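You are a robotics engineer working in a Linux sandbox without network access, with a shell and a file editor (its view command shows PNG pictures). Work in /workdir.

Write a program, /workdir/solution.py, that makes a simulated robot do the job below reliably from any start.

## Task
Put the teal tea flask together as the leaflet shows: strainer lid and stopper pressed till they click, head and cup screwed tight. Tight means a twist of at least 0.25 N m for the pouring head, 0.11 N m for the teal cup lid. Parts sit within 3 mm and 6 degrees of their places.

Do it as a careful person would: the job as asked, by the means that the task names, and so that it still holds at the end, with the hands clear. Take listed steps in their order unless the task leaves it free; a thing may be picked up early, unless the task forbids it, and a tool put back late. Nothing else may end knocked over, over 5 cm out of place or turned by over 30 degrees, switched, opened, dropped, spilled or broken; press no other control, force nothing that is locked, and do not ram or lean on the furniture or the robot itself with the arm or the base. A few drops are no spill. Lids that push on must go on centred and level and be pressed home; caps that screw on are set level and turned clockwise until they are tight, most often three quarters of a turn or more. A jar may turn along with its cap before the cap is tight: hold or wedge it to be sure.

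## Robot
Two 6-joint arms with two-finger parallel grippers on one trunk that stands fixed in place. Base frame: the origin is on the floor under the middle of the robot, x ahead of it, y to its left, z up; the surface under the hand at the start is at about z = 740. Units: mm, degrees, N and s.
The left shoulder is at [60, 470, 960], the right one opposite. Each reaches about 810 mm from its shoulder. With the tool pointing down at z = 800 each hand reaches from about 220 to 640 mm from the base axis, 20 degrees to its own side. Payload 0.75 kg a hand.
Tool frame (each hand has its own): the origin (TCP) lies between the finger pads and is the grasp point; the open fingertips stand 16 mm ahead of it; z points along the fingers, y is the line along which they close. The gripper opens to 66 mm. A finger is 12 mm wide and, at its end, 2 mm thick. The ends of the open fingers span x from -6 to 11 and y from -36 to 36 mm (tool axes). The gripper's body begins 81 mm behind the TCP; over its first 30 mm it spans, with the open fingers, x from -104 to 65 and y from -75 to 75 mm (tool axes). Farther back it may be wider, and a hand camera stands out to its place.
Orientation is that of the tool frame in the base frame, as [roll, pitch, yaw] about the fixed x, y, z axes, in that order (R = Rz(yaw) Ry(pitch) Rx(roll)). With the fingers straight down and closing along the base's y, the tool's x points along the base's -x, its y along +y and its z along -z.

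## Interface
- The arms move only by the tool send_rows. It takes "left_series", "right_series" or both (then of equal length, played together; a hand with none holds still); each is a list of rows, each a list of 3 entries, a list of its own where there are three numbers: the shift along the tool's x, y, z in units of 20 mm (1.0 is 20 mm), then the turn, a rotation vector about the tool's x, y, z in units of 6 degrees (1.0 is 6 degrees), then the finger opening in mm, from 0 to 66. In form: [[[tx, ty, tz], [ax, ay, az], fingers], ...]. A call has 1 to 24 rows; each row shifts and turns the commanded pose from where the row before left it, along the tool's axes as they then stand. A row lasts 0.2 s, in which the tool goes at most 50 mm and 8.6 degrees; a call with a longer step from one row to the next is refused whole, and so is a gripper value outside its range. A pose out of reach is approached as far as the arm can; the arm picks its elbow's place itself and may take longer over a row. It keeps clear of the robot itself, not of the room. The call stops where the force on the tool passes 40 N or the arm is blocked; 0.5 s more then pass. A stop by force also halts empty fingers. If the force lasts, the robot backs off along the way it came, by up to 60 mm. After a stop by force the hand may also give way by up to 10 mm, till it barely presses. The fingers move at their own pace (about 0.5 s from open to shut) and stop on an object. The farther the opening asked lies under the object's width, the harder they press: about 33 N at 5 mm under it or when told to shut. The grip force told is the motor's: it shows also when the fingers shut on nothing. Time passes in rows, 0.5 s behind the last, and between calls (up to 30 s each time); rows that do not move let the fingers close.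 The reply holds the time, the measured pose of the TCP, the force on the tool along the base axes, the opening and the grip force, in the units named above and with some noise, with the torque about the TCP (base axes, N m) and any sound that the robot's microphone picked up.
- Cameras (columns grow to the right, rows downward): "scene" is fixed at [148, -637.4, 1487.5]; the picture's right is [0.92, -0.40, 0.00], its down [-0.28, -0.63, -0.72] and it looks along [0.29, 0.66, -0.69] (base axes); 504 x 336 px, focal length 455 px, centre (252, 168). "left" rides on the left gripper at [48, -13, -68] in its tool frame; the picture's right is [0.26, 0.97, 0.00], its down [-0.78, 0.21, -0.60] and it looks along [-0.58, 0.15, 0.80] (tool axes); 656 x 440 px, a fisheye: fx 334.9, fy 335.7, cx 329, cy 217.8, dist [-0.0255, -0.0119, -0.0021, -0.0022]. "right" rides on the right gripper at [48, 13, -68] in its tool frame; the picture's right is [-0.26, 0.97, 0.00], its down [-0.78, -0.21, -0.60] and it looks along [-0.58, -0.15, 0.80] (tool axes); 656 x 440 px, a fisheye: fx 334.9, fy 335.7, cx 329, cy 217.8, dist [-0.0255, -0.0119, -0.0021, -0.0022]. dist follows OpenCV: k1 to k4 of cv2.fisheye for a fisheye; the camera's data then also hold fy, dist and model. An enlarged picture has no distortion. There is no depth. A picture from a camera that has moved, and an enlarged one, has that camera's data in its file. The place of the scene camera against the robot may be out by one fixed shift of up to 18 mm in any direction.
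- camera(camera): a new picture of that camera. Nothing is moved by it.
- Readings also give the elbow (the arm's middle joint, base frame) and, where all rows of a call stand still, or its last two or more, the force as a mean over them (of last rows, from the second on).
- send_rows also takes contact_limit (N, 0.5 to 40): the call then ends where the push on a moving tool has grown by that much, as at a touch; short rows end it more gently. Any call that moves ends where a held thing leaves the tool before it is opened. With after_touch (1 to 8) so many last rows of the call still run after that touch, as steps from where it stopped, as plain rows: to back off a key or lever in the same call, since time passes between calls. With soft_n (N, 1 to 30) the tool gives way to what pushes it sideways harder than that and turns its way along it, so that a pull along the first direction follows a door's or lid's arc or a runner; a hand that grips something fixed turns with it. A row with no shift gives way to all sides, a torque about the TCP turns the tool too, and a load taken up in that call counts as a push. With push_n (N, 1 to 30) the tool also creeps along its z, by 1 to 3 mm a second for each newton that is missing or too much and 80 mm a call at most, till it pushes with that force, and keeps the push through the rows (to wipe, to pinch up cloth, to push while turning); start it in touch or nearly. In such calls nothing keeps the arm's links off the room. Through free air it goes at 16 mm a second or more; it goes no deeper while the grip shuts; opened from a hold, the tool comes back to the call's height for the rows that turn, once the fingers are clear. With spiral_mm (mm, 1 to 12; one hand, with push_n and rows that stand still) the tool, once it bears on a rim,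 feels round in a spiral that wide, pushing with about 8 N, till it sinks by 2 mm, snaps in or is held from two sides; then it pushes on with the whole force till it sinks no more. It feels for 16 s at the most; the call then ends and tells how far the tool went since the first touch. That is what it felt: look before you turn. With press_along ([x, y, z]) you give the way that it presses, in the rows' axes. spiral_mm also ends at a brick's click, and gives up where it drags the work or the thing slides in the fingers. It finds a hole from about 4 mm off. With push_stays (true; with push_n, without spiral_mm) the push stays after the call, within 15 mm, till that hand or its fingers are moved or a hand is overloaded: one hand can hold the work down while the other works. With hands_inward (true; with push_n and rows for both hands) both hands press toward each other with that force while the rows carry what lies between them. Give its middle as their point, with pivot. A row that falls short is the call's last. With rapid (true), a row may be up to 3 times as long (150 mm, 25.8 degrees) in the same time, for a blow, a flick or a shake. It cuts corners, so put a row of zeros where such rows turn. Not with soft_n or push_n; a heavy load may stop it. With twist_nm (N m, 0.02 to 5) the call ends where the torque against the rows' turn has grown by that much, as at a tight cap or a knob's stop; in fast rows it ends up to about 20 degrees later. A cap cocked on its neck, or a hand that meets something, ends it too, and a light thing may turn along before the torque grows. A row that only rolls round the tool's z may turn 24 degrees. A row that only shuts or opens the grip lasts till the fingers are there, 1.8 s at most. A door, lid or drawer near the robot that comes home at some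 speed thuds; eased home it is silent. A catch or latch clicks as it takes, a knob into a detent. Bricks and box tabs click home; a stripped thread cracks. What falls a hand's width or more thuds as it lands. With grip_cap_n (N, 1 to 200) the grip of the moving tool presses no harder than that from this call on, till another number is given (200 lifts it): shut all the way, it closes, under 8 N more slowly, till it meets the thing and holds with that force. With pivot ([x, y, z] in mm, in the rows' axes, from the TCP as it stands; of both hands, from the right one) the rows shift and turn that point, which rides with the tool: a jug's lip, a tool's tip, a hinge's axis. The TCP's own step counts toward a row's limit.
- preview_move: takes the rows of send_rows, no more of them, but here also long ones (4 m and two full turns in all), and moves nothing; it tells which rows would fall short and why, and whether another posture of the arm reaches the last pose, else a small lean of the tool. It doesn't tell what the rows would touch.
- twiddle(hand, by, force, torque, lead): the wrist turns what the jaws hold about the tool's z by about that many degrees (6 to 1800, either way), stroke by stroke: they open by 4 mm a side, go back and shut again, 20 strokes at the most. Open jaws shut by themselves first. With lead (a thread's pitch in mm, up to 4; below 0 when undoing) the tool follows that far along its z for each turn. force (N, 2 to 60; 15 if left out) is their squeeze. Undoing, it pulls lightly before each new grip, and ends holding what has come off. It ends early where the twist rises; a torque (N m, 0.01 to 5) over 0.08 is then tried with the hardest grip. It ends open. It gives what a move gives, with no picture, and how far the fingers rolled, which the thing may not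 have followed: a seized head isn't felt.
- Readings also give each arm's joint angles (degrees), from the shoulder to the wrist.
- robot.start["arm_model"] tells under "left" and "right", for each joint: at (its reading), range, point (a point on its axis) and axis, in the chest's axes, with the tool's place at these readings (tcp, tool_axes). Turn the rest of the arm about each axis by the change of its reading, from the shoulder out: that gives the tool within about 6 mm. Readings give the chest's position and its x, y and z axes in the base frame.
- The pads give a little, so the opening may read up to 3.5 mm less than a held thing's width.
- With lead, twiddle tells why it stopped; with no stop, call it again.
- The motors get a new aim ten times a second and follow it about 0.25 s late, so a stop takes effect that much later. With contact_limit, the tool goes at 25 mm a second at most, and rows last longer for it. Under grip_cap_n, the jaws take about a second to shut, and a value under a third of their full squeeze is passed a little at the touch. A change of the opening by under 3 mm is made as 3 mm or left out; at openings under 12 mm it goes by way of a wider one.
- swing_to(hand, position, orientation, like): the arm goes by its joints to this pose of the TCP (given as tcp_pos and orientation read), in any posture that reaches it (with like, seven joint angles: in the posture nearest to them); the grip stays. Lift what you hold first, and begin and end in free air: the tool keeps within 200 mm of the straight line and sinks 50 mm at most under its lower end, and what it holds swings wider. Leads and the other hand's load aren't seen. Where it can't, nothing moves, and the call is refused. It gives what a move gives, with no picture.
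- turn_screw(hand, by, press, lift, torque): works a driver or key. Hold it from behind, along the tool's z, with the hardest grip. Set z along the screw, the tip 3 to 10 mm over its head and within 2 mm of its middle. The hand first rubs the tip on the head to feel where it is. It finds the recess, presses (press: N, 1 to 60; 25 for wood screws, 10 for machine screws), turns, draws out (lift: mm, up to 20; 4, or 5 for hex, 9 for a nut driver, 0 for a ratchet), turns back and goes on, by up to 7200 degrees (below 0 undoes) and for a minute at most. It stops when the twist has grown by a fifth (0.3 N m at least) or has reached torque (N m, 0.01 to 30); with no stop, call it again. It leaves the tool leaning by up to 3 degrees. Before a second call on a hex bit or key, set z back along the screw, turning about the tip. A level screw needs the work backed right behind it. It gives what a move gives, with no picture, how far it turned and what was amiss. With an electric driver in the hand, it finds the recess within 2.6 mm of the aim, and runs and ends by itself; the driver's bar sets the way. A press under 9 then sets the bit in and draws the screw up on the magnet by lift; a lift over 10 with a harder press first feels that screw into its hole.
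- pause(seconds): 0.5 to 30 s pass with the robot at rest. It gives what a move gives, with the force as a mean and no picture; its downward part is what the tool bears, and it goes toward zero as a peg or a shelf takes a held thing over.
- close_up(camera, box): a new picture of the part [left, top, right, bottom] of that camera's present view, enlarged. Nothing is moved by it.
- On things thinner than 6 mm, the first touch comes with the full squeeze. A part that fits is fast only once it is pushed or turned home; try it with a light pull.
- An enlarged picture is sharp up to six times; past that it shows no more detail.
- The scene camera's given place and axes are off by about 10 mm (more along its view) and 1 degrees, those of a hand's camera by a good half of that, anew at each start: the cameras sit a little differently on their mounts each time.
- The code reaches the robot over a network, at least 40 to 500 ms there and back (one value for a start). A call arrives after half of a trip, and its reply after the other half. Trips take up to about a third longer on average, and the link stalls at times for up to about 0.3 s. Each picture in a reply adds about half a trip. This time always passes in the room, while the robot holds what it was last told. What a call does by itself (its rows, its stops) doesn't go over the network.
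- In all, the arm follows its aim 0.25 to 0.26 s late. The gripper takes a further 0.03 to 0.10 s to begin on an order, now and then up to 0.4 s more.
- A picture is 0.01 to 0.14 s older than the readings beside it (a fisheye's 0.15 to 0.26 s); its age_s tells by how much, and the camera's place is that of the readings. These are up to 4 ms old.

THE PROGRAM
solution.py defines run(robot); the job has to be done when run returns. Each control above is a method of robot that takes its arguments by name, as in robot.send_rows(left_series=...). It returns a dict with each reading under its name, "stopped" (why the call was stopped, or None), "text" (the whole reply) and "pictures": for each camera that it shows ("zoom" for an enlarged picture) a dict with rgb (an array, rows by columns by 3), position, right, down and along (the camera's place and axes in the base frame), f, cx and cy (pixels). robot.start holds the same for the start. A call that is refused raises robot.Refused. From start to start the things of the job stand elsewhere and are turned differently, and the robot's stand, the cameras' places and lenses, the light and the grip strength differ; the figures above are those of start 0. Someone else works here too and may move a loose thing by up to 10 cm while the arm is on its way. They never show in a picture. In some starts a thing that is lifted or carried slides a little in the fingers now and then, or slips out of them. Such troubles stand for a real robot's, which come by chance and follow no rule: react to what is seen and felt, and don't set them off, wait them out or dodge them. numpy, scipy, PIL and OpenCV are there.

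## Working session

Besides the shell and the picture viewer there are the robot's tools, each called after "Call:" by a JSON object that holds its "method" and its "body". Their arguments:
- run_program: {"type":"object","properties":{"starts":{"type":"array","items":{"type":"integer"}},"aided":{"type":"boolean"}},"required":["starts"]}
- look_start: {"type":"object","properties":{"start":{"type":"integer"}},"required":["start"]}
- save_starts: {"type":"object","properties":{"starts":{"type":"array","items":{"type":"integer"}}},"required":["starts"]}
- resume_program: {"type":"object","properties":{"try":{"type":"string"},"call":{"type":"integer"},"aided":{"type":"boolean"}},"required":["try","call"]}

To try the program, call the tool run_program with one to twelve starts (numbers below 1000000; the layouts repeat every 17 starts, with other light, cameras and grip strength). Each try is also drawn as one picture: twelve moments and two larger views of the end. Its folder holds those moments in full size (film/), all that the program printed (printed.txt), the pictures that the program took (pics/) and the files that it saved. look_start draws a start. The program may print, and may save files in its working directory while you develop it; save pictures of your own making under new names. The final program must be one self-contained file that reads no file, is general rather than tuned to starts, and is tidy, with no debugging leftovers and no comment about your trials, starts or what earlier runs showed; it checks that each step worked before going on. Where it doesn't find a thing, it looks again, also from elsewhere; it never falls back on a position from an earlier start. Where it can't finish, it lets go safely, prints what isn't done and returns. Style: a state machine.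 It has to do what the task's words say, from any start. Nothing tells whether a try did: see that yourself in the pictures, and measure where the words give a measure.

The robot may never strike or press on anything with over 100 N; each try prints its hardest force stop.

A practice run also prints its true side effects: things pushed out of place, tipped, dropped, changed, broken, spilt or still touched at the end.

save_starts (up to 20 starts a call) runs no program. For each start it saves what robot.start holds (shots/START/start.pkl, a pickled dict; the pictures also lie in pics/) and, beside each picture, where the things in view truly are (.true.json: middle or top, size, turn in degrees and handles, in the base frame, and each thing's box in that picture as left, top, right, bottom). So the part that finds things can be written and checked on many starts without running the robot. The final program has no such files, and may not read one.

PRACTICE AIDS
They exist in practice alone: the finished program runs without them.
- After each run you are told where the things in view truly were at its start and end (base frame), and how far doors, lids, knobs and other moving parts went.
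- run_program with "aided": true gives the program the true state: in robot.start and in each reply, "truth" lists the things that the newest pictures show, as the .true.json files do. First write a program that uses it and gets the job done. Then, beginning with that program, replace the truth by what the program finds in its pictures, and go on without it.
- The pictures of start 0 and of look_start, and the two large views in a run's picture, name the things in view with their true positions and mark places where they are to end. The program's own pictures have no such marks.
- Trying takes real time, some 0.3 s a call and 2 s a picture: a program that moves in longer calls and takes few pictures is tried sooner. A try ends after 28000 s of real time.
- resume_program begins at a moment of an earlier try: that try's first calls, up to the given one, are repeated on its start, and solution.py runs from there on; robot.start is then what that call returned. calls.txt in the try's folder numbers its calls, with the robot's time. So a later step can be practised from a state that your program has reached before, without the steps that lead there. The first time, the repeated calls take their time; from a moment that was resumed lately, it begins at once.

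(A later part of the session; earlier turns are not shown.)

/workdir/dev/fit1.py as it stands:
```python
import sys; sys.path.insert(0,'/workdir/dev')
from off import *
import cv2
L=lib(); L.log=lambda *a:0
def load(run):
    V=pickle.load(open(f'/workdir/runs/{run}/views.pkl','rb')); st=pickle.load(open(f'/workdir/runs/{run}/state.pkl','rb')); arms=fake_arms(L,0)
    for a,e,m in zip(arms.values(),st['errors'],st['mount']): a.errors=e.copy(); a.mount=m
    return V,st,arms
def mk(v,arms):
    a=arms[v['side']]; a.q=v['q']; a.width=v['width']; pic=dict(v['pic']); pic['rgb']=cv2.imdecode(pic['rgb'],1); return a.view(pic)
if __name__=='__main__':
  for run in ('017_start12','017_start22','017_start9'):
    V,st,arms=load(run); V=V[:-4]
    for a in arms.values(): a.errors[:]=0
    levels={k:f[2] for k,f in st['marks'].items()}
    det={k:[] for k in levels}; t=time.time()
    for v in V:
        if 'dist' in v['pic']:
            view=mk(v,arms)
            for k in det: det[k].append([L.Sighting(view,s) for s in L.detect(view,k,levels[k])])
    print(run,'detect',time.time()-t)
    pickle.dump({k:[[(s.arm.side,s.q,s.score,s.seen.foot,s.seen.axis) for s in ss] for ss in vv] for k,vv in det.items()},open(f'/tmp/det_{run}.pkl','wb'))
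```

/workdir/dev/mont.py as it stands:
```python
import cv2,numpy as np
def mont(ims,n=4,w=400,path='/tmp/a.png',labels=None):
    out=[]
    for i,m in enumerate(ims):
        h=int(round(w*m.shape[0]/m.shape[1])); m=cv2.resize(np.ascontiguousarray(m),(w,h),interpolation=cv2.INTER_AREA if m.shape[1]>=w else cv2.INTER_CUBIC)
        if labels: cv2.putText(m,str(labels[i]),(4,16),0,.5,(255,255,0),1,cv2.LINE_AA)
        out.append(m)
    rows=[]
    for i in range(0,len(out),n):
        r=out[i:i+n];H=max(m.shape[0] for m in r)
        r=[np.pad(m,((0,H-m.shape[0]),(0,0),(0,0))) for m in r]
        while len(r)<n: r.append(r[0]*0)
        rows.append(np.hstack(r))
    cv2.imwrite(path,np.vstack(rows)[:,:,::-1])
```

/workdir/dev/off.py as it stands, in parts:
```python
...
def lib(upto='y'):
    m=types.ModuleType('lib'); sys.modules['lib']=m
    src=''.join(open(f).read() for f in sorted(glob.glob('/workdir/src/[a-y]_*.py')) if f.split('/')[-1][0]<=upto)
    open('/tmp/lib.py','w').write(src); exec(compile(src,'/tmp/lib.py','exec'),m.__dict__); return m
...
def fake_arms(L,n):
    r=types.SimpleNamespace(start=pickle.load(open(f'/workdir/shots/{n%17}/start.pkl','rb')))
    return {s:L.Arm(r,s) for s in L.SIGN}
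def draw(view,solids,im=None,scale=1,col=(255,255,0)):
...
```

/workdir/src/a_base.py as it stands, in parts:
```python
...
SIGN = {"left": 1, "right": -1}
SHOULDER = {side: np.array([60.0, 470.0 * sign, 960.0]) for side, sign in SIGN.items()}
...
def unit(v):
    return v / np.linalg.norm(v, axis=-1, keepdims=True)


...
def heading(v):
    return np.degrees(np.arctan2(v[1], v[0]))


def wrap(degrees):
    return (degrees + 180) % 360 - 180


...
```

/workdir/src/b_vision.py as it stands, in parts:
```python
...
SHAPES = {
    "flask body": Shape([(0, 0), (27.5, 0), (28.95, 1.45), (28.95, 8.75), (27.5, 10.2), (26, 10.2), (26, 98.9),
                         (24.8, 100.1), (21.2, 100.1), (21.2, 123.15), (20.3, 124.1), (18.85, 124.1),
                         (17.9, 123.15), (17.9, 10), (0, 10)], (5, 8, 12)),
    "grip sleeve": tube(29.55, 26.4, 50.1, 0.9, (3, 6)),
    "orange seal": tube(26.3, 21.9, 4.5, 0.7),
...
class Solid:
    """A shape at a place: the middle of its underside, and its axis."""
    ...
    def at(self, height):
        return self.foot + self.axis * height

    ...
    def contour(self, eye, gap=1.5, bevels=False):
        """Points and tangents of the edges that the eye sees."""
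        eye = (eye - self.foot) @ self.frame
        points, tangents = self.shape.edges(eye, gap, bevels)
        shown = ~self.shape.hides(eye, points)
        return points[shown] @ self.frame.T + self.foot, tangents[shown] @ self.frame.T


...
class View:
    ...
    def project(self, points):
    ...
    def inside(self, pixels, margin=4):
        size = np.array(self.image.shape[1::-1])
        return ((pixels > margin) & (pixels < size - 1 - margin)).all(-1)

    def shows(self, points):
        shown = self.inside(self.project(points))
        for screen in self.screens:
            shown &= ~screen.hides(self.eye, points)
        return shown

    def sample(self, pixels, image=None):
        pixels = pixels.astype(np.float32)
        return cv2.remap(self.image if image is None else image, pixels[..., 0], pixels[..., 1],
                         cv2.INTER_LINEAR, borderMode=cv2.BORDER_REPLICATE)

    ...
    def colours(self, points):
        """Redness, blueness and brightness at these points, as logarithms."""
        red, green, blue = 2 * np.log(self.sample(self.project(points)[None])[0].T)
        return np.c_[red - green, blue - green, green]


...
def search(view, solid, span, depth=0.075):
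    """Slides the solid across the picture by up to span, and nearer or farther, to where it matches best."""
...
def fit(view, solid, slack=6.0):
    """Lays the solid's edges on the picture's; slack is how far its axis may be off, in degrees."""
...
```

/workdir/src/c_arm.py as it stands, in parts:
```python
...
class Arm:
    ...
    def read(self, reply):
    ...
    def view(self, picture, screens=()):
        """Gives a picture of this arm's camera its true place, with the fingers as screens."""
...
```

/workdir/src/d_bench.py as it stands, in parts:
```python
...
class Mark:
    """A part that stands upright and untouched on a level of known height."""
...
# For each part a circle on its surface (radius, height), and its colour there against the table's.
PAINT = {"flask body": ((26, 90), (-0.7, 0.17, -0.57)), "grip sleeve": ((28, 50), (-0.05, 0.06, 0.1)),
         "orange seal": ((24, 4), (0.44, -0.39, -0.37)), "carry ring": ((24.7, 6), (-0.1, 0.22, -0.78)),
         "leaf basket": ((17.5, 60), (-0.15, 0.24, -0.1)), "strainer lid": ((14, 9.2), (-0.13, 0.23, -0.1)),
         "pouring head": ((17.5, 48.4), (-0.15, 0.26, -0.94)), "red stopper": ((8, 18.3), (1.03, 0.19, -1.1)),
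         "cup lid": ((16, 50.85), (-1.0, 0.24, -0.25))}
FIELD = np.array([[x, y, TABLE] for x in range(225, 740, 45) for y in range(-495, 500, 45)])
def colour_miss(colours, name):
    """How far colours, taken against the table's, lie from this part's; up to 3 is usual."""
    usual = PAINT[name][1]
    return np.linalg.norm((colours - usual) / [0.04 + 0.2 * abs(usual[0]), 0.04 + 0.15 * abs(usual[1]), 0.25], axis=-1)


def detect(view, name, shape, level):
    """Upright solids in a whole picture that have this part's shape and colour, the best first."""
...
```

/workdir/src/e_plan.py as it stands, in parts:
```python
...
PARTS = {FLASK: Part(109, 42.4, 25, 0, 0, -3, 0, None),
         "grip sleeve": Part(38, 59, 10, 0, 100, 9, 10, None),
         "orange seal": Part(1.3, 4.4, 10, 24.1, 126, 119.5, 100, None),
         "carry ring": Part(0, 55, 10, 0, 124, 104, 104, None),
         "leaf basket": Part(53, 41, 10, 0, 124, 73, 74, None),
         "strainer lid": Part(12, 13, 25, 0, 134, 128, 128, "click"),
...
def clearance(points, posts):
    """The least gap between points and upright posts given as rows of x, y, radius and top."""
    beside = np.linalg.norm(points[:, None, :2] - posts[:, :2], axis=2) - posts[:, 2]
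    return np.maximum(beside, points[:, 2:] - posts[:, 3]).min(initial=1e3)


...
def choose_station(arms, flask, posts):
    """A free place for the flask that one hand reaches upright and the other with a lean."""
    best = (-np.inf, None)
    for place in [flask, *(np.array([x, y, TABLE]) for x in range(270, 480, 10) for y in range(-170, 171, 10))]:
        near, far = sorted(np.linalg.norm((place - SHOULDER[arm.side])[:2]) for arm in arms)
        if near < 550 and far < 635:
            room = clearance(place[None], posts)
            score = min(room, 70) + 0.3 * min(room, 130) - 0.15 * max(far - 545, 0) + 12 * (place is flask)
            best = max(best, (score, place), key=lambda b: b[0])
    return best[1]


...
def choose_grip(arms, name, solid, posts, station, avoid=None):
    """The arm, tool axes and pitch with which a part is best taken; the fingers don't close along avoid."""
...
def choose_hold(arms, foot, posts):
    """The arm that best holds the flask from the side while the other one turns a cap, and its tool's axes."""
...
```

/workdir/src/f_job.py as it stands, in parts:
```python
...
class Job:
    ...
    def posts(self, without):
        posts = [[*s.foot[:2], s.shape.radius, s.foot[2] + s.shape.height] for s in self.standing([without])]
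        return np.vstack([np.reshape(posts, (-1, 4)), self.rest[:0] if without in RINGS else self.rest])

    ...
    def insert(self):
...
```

```bash
cd /workdir && cat > dev/plan1.py <<'E'
import sys; sys.path.insert(0,'/workdir/dev')
from off import *
L=lib(); LOG=[]; L.log=lambda *a:LOG.append(a)
LAY=pickle.load(open('/workdir/dev/layouts.pkl','rb'))
for n,lay in LAY.items():
    r=types.SimpleNamespace(start=pickle.load(open(f'/workdir/shots/{n%17}/start.pkl','rb')))
    job=L.Job(r); job.marks={k:L.Mark(L.SHAPES[k],lay[k],job.levels[k]) for k in L.PARTS}
    seal,ring=(job.marks[k].solid.foot for k in L.RINGS); job.rest_axis=L.unit(ring-seal)
    job.rest=np.array([[*(seal+job.rest_axis*d)[:2],21,L.REST_TOP+6] for d in range(-15,135,20)])
    t=time.time(); st=job.station=L.choose_station(job.arms,job.marks[L.FLASK].solid.foot,job.posts(L.FLASK))
    out='%2d %s %s room %.0f |'%(n,lay['flask body'][:2],st[:2],L.clearance(st[None],job.posts(L.FLASK)))
    for k in L.PARTS:
        try:
            if k!=L.FLASK or np.linalg.norm(st-lay[k])>3:
                L.choose_grip(job.arms,k,job.marks[k].solid,job.posts(k),st,job.rest_axis if k=='carry ring' else None)
                w=LOG[-1][3].split(); out+=' %s%s/%s'%(LOG[-1][2][0],w[1],w[5])
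            else: out+=' -'
        except L.Trouble: out+=' FAIL'
        del job.marks[k]; job.done.append(k)
        if k==L.FLASK: job.marks[k]=L.Mark(L.SHAPES[k],st,740)
        if L.PARTS[k].fastening=='screw':
            h,R=L.choose_hold(job.arms,st,job.posts(L.FLASK))
            out+=' [%s]'%('NONE' if h is None else '%s%.0f'%(h.side[0],L.wrap(L.heading(st-L.SHOULDER[h.side])-L.heading(R[:,2]))*L.SIGN[h.side]))
    print(out,'%.0fs'%(time.time()-t))
E
python3 dev/plan1.py; sed -i 's/for x in range(270, 480, 10)/for x in range(300, 480, 10)/' src/e_plan.py; python3 dev/plan1.py
```

```text
 0 [337.  57.] [270.   0.] room 128 | l91/0 l56/0 l25/0 l79/0 r32/27 l32/0 r29/0 [r35] r27/0 r45/0 [r35] 2s
 1 [510.  53.] [270. -90.] room 132 | l72/18 l30/18 l34/9 l81/9 r40/9 l22/9 r141/0 [l35] l24/36 r46/0 [l35] 1s
 2 [510.  61.] [ 270. -120.] room 120 | l59/18 l59/18 l35/18 l70/18 r49/0 l26/18 r72/9 [l30] r36/0 r25/0 [l30] 1s
 3 [503. -98.] [270.  10.] room 99 | r60/9 l23/0 l27/0 l35/0 r22/0 l46/0 l38/9 [l35] l24/0 r113/0 [r35] 2s
 4 [322.  65.] [270.  70.] room 132 | l70/0 l39/0 l35/0 l55/0 l26/27 l85/0 l41/9 [r35] r22/36 r84/9 [r35] 1s
 5 [ 528. -294.] [270. -30.] room 130 | r28/0 r50/0 l29/0 l61/0 r24/0 l23/18 l57/0 [l40] r41/0 r81/0 [r40] 1s
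 6 [456.  87.] [270. 110.] room 110 | l81/0 r38/18 l35/0 l24/0 l42/0 l23/18 l30/0 [r30] l33/36 r29/18 [r30] 1s
 7 [ 547. -208.] [360. -80.] room 95 | r22/0 l30/18 l16/18 l25/18 l35/27 l31/27 l47/18 [l30] r22/0 r22/0 [l10] 1s
 8 [389.  59.] [270. -30.] room 174 | l88/0 l30/36 l41/0 l67/0 r23/18 r50/18 r44/0 [l35] r28/18 r37/0 [l35] 1s
 9 [453. -16.] [ 270. -120.] room 106 | r62/9 l107/18 l31/18 l53/18 r32/27 l22/18 r87/0 [NONE] l30/18 r43/0 [l30] 1s
10 [ 420. -101.] [ 270. -100.] room 129 | r61/0 r30/27 l26/18 l52/18 l26/18 l85/18 r59/0 [l35] l23/18 r29/18 [l35] 1s
11 [481.  32.] [270.  40.] room 91 | l71/18 l85/0 l36/0 l41/0 l32/27 l24/0 r43/0 [r35] l15/0 l53/0 [r35] 1s
12 [353. 187.] [270. -30.] room 198 | l62/0 l30/18 l24/0 l49/0 l36/0 l52/0 l38/0 [l35] l26/18 r34/9 [l35] 1s
13 [494.  -5.] [400. -40.] room 116 | l104/27 l59/18 l35/18 l99/18 r24/0 r30/0 r42/0 [l0] r21/27 r129/9 [l0] 1s
14 [ 415. -114.] [270. -30.] room 137 | r91/0 l30/0 r48/9 r52/36 l26/18 l25/27 r32/0 [l35] r20/36 r29/18 [l35] 1s
15 [586. 243.] [270.  40.] room 127 | l24/9 l24/9 l35/0 l105/0 l27/0 r23/0 l28/27 [l40] r35/0 r147/9 [r35] 1s
16 [519. -43.] [270.  30.] room 118 | r63/18 l30/18 l23/0 l47/0 r26/0 l24/0 r53/0 [r35] r76/0 r29/18 [r35] 1s
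 0 [337.  57.] [300.  10.] room 105 | l91/0 l56/0 l30/0 l61/0 r32/27 l32/0 r29/0 [r25] r27/0 r28/0 [r25] 1s
 1 [510.  53.] [300. -70.] room 107 | l72/18 l30/18 l34/9 l81/9 r23/9 l22/9 r141/0 [l20] l24/36 r29/0 [l20] 1s
 2 [510.  61.] [ 300. -110.] room 102 | l59/18 l59/18 l35/18 l70/18 r24/0 l26/18 r46/9 [l20] r25/0 r25/0 [l20] 1s
 3 [503. -98.] [300.  20.] room 73 | r60/9 l21/9 l27/0 l35/0 r22/0 l46/0 l36/9 [l25] r13/36 r112/0 [l25] 1s
 4 [322.  65.] [322.  65.] room 98 | - l22/0 l35/0 l55/0 l26/27 l85/0 r22/18 [r20] r22/36 r107/18 [r20] 1s
 5 [ 528. -294.] [300. -20.] room 109 | r28/0 r35/0 l21/0 l61/0 r24/0 l23/18 l57/0 [l25] r41/0 r72/0 [r25] 1s
 6 [456.  87.] [300. 100.] room 94 | l81/0 r38/18 l35/0 l24/0 l23/0 l23/18 l20/0 [r20] l33/36 r29/18 [r20] 1s
 7 [ 547. -208.] [360. -80.] room 95 | r22/0 l30/18 l16/18 l25/18 l35/27 l31/27 l47/18 [l30] r22/0 r22/0 [l10] 1s
 8 [389.  59.] [300. -10.] room 165 | l88/0 l30/36 l41/0 l67/0 r23/18 r28/18 r44/0 [l25] r28/18 r37/0 [l25] 1s
 9 [453. -16.] [ 300. -110.] room 86 | r62/9 l107/18 l31/18 l53/18 r32/27 l22/18 r80/0 [NONE] l30/18 r23/0 [l20] 1s
10 [ 420. -101.] [ 300. -110.] room 116 | r61/0 r30/27 l26/18 l52/18 l50/27 l85/18 r53/0 [l20] l23/18 r29/18 [l20] 1s
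11 [481.  32.] [300.  50.] room 70 | l71/18 l85/0 l36/0 l41/0 l32/27 l12/0 r55/9 [r25] r27/36 l53/0 [r25] 1s
12 [353. 187.] [300. -10.] room 163 | l62/0 l30/18 l24/0 l49/0 l36/0 l52/0 l38/0 [l25] l26/18 r34/9 [l25] 1s
13 [494.  -5.] [400. -40.] room 116 | l104/27 l59/18 l35/18 l99/18 r24/0 r30/0 r42/0 [l0] r21/27 r129/9 [l0] 1s
14 [ 415. -114.] [300. -20.] room 128 | r91/0 l23/0 r25/9 r28/36 l26/18 l25/27 r32/0 [l25] r20/36 r29/18 [l25] 1s
15 [586. 243.] [300.  40.] room 102 | l24/9 l24/9 l35/0 l105/0 l24/0 r23/0 l28/27 [NONE] r12/9 r127/9 [r25] 1s
16 [519. -43.] [300.  20.] room 97 | r63/18 l30/18 l27/0 l47/0 r26/0 l24/0 r53/0 [r25] r47/0 r29/18 [r25] 1s
```

```bash
cd /workdir && cat > dev/det2.py <<'E'
import sys; sys.path.insert(0,'/workdir/dev')
from fit1 import *
from mont import mont
run=sys.argv[1]; name=sys.argv[2]; n=int(run.split('start')[1])%17
V=pickle.load(open(f'/workdir/runs/{run}/views.pkl','rb')); arms=fake_arms(L,0)
foot=pickle.load(open('/workdir/dev/layouts.pkl','rb'))[n][name]; ims=[]
for v in V:
    if 'dist' not in v['pic']: continue
    a=arms[v['side']]; a.mount=v['mount']; a.errors=v['errors']; view=mk(v,arms); s=L.Solid(L.SHAPES[name],foot)
    if view.shows(s.contour(view.eye)[0]).mean()<.5 or np.linalg.norm(foot-view.eye)>520: continue
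    f=L.fit(view,L.search(view,s,35,.05),1.5); r,h=L.PAINT[name][0]
    near=L.FIELD[view.inside(view.project(L.FIELD),-20)&(np.linalg.norm(L.FIELD-view.eye,axis=1)<540)]
    tc=np.median(view.colours(near[view.shows(near)&(near[:,0]<620)]),0); c=np.median(view.colours(f.at(h)+r*L.CIRCLE),0)-tc
    print(v['side'],f.foot-foot,'%.2f'%f.score,c,'%.1f'%L.colour_miss(c,name),[round(x.score,2) for x in L.detect(view,name,L.SHAPES[name],foot[2])])
    u=view.project(f.middle)[0]; im=draw(view,[f],scale=3); ims.append(cv2.getRectSubPix(im,(300,300),tuple(u*3)))
mont(ims,5,300)
E
python3 dev/det2.py 018_start0 "orange seal"
```

```text
left [  5.56 -24.33  19.97] 0.94 [ 0.36 -0.3  -0.39] 1.1 []
left [-18.62 -11.16   8.94] 1.00 [ 0.42 -0.33 -0.3 ] 0.7 []
left [-16.25  -2.38  -0.01] 0.97 [ 0.43 -0.36 -0.4 ] 0.4 []
right [-40.68  30.71  -9.89] 0.76 [-0.15  0.23 -0.86] 8.1 []
left [-1.84 -2.23 -3.64] 0.92 [ 0.42 -0.33 -0.35] 0.6 []
right [-11.31  18.02 -25.34] 0.94 [ 0.35 -0.25 -0.61] 1.9 []
right [  3.77 -36.36   2.04] 0.79 [-0.24  0.26 -1.92] 10.5 []
```

View /tmp/a.png

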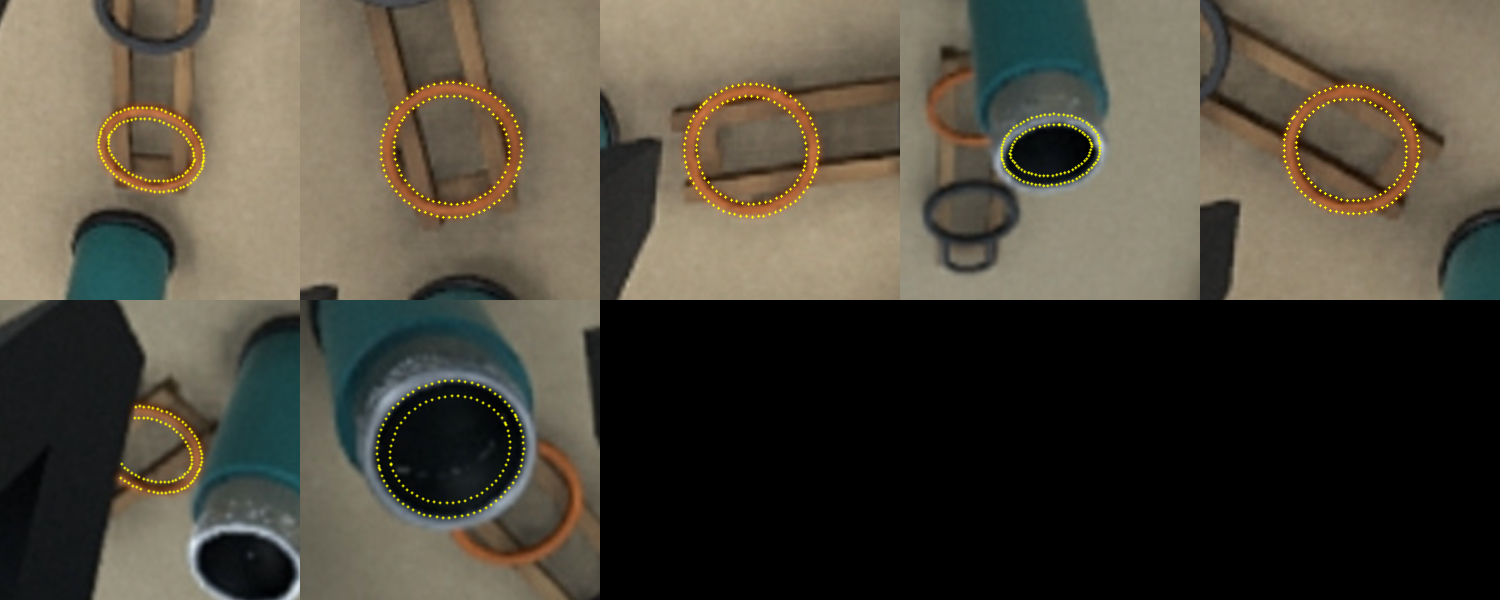

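```bash
cd /workdir && python3 - <<'E'
s=open('/workdir/src/d_bench.py').read()
s=s.replace('((24, 4),','((24, 4.5),').replace('((14, 9.2),','((14, 9),').replace('((17.5, 48.4),','((17.5, 48.3),').replace('((8, 18.3),','((8, 18.5),').replace('((16, 50.85),','((16, 51),').replace('((28, 50),','((28, 50.1),')
open('/workdir/src/d_bench.py','w').write(s)
E
cat > dev/loop1.py <<'E'
import sys; sys.path.insert(0,'/workdir/dev')
from fit1 import *
from mont import mont
ims=[]
for run in ('017_start22','017_start9','017_start12'):
    V,st,arms=load(run); ring=st['marks']['carry ring']; ax=st['rest_axis']; ay=np.cross(L.UP,ax)
    for v in V:
        if 'dist' not in v['pic']: continue
        view=mk(v,arms); s=L.Solid(L.SHAPES['carry ring'],ring)
        if np.linalg.norm(ring-view.eye)>400 or view.shows(s.contour(view.eye)[0]).mean()<.95: continue
        f=L.fit(view,L.search(view,s,10,0),1)
        X,Y=np.meshgrid(np.arange(-35,65,.25),np.arange(-40,40,.25)); P=f.at(3)+X[...,None]*ax+Y[...,None]*ay
        im=view.sample(view.project(P.reshape(-1,3)).reshape(*X.shape,2),view.picture['rgb']).copy()
        im[::40]=im[::40]//2+100; im[:,20::40]=im[:,20::40]//2+100; ims.append(im)
mont(ims[:8],4,400)
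E
python3 dev/loop1.py
```

```text
(no output)
```

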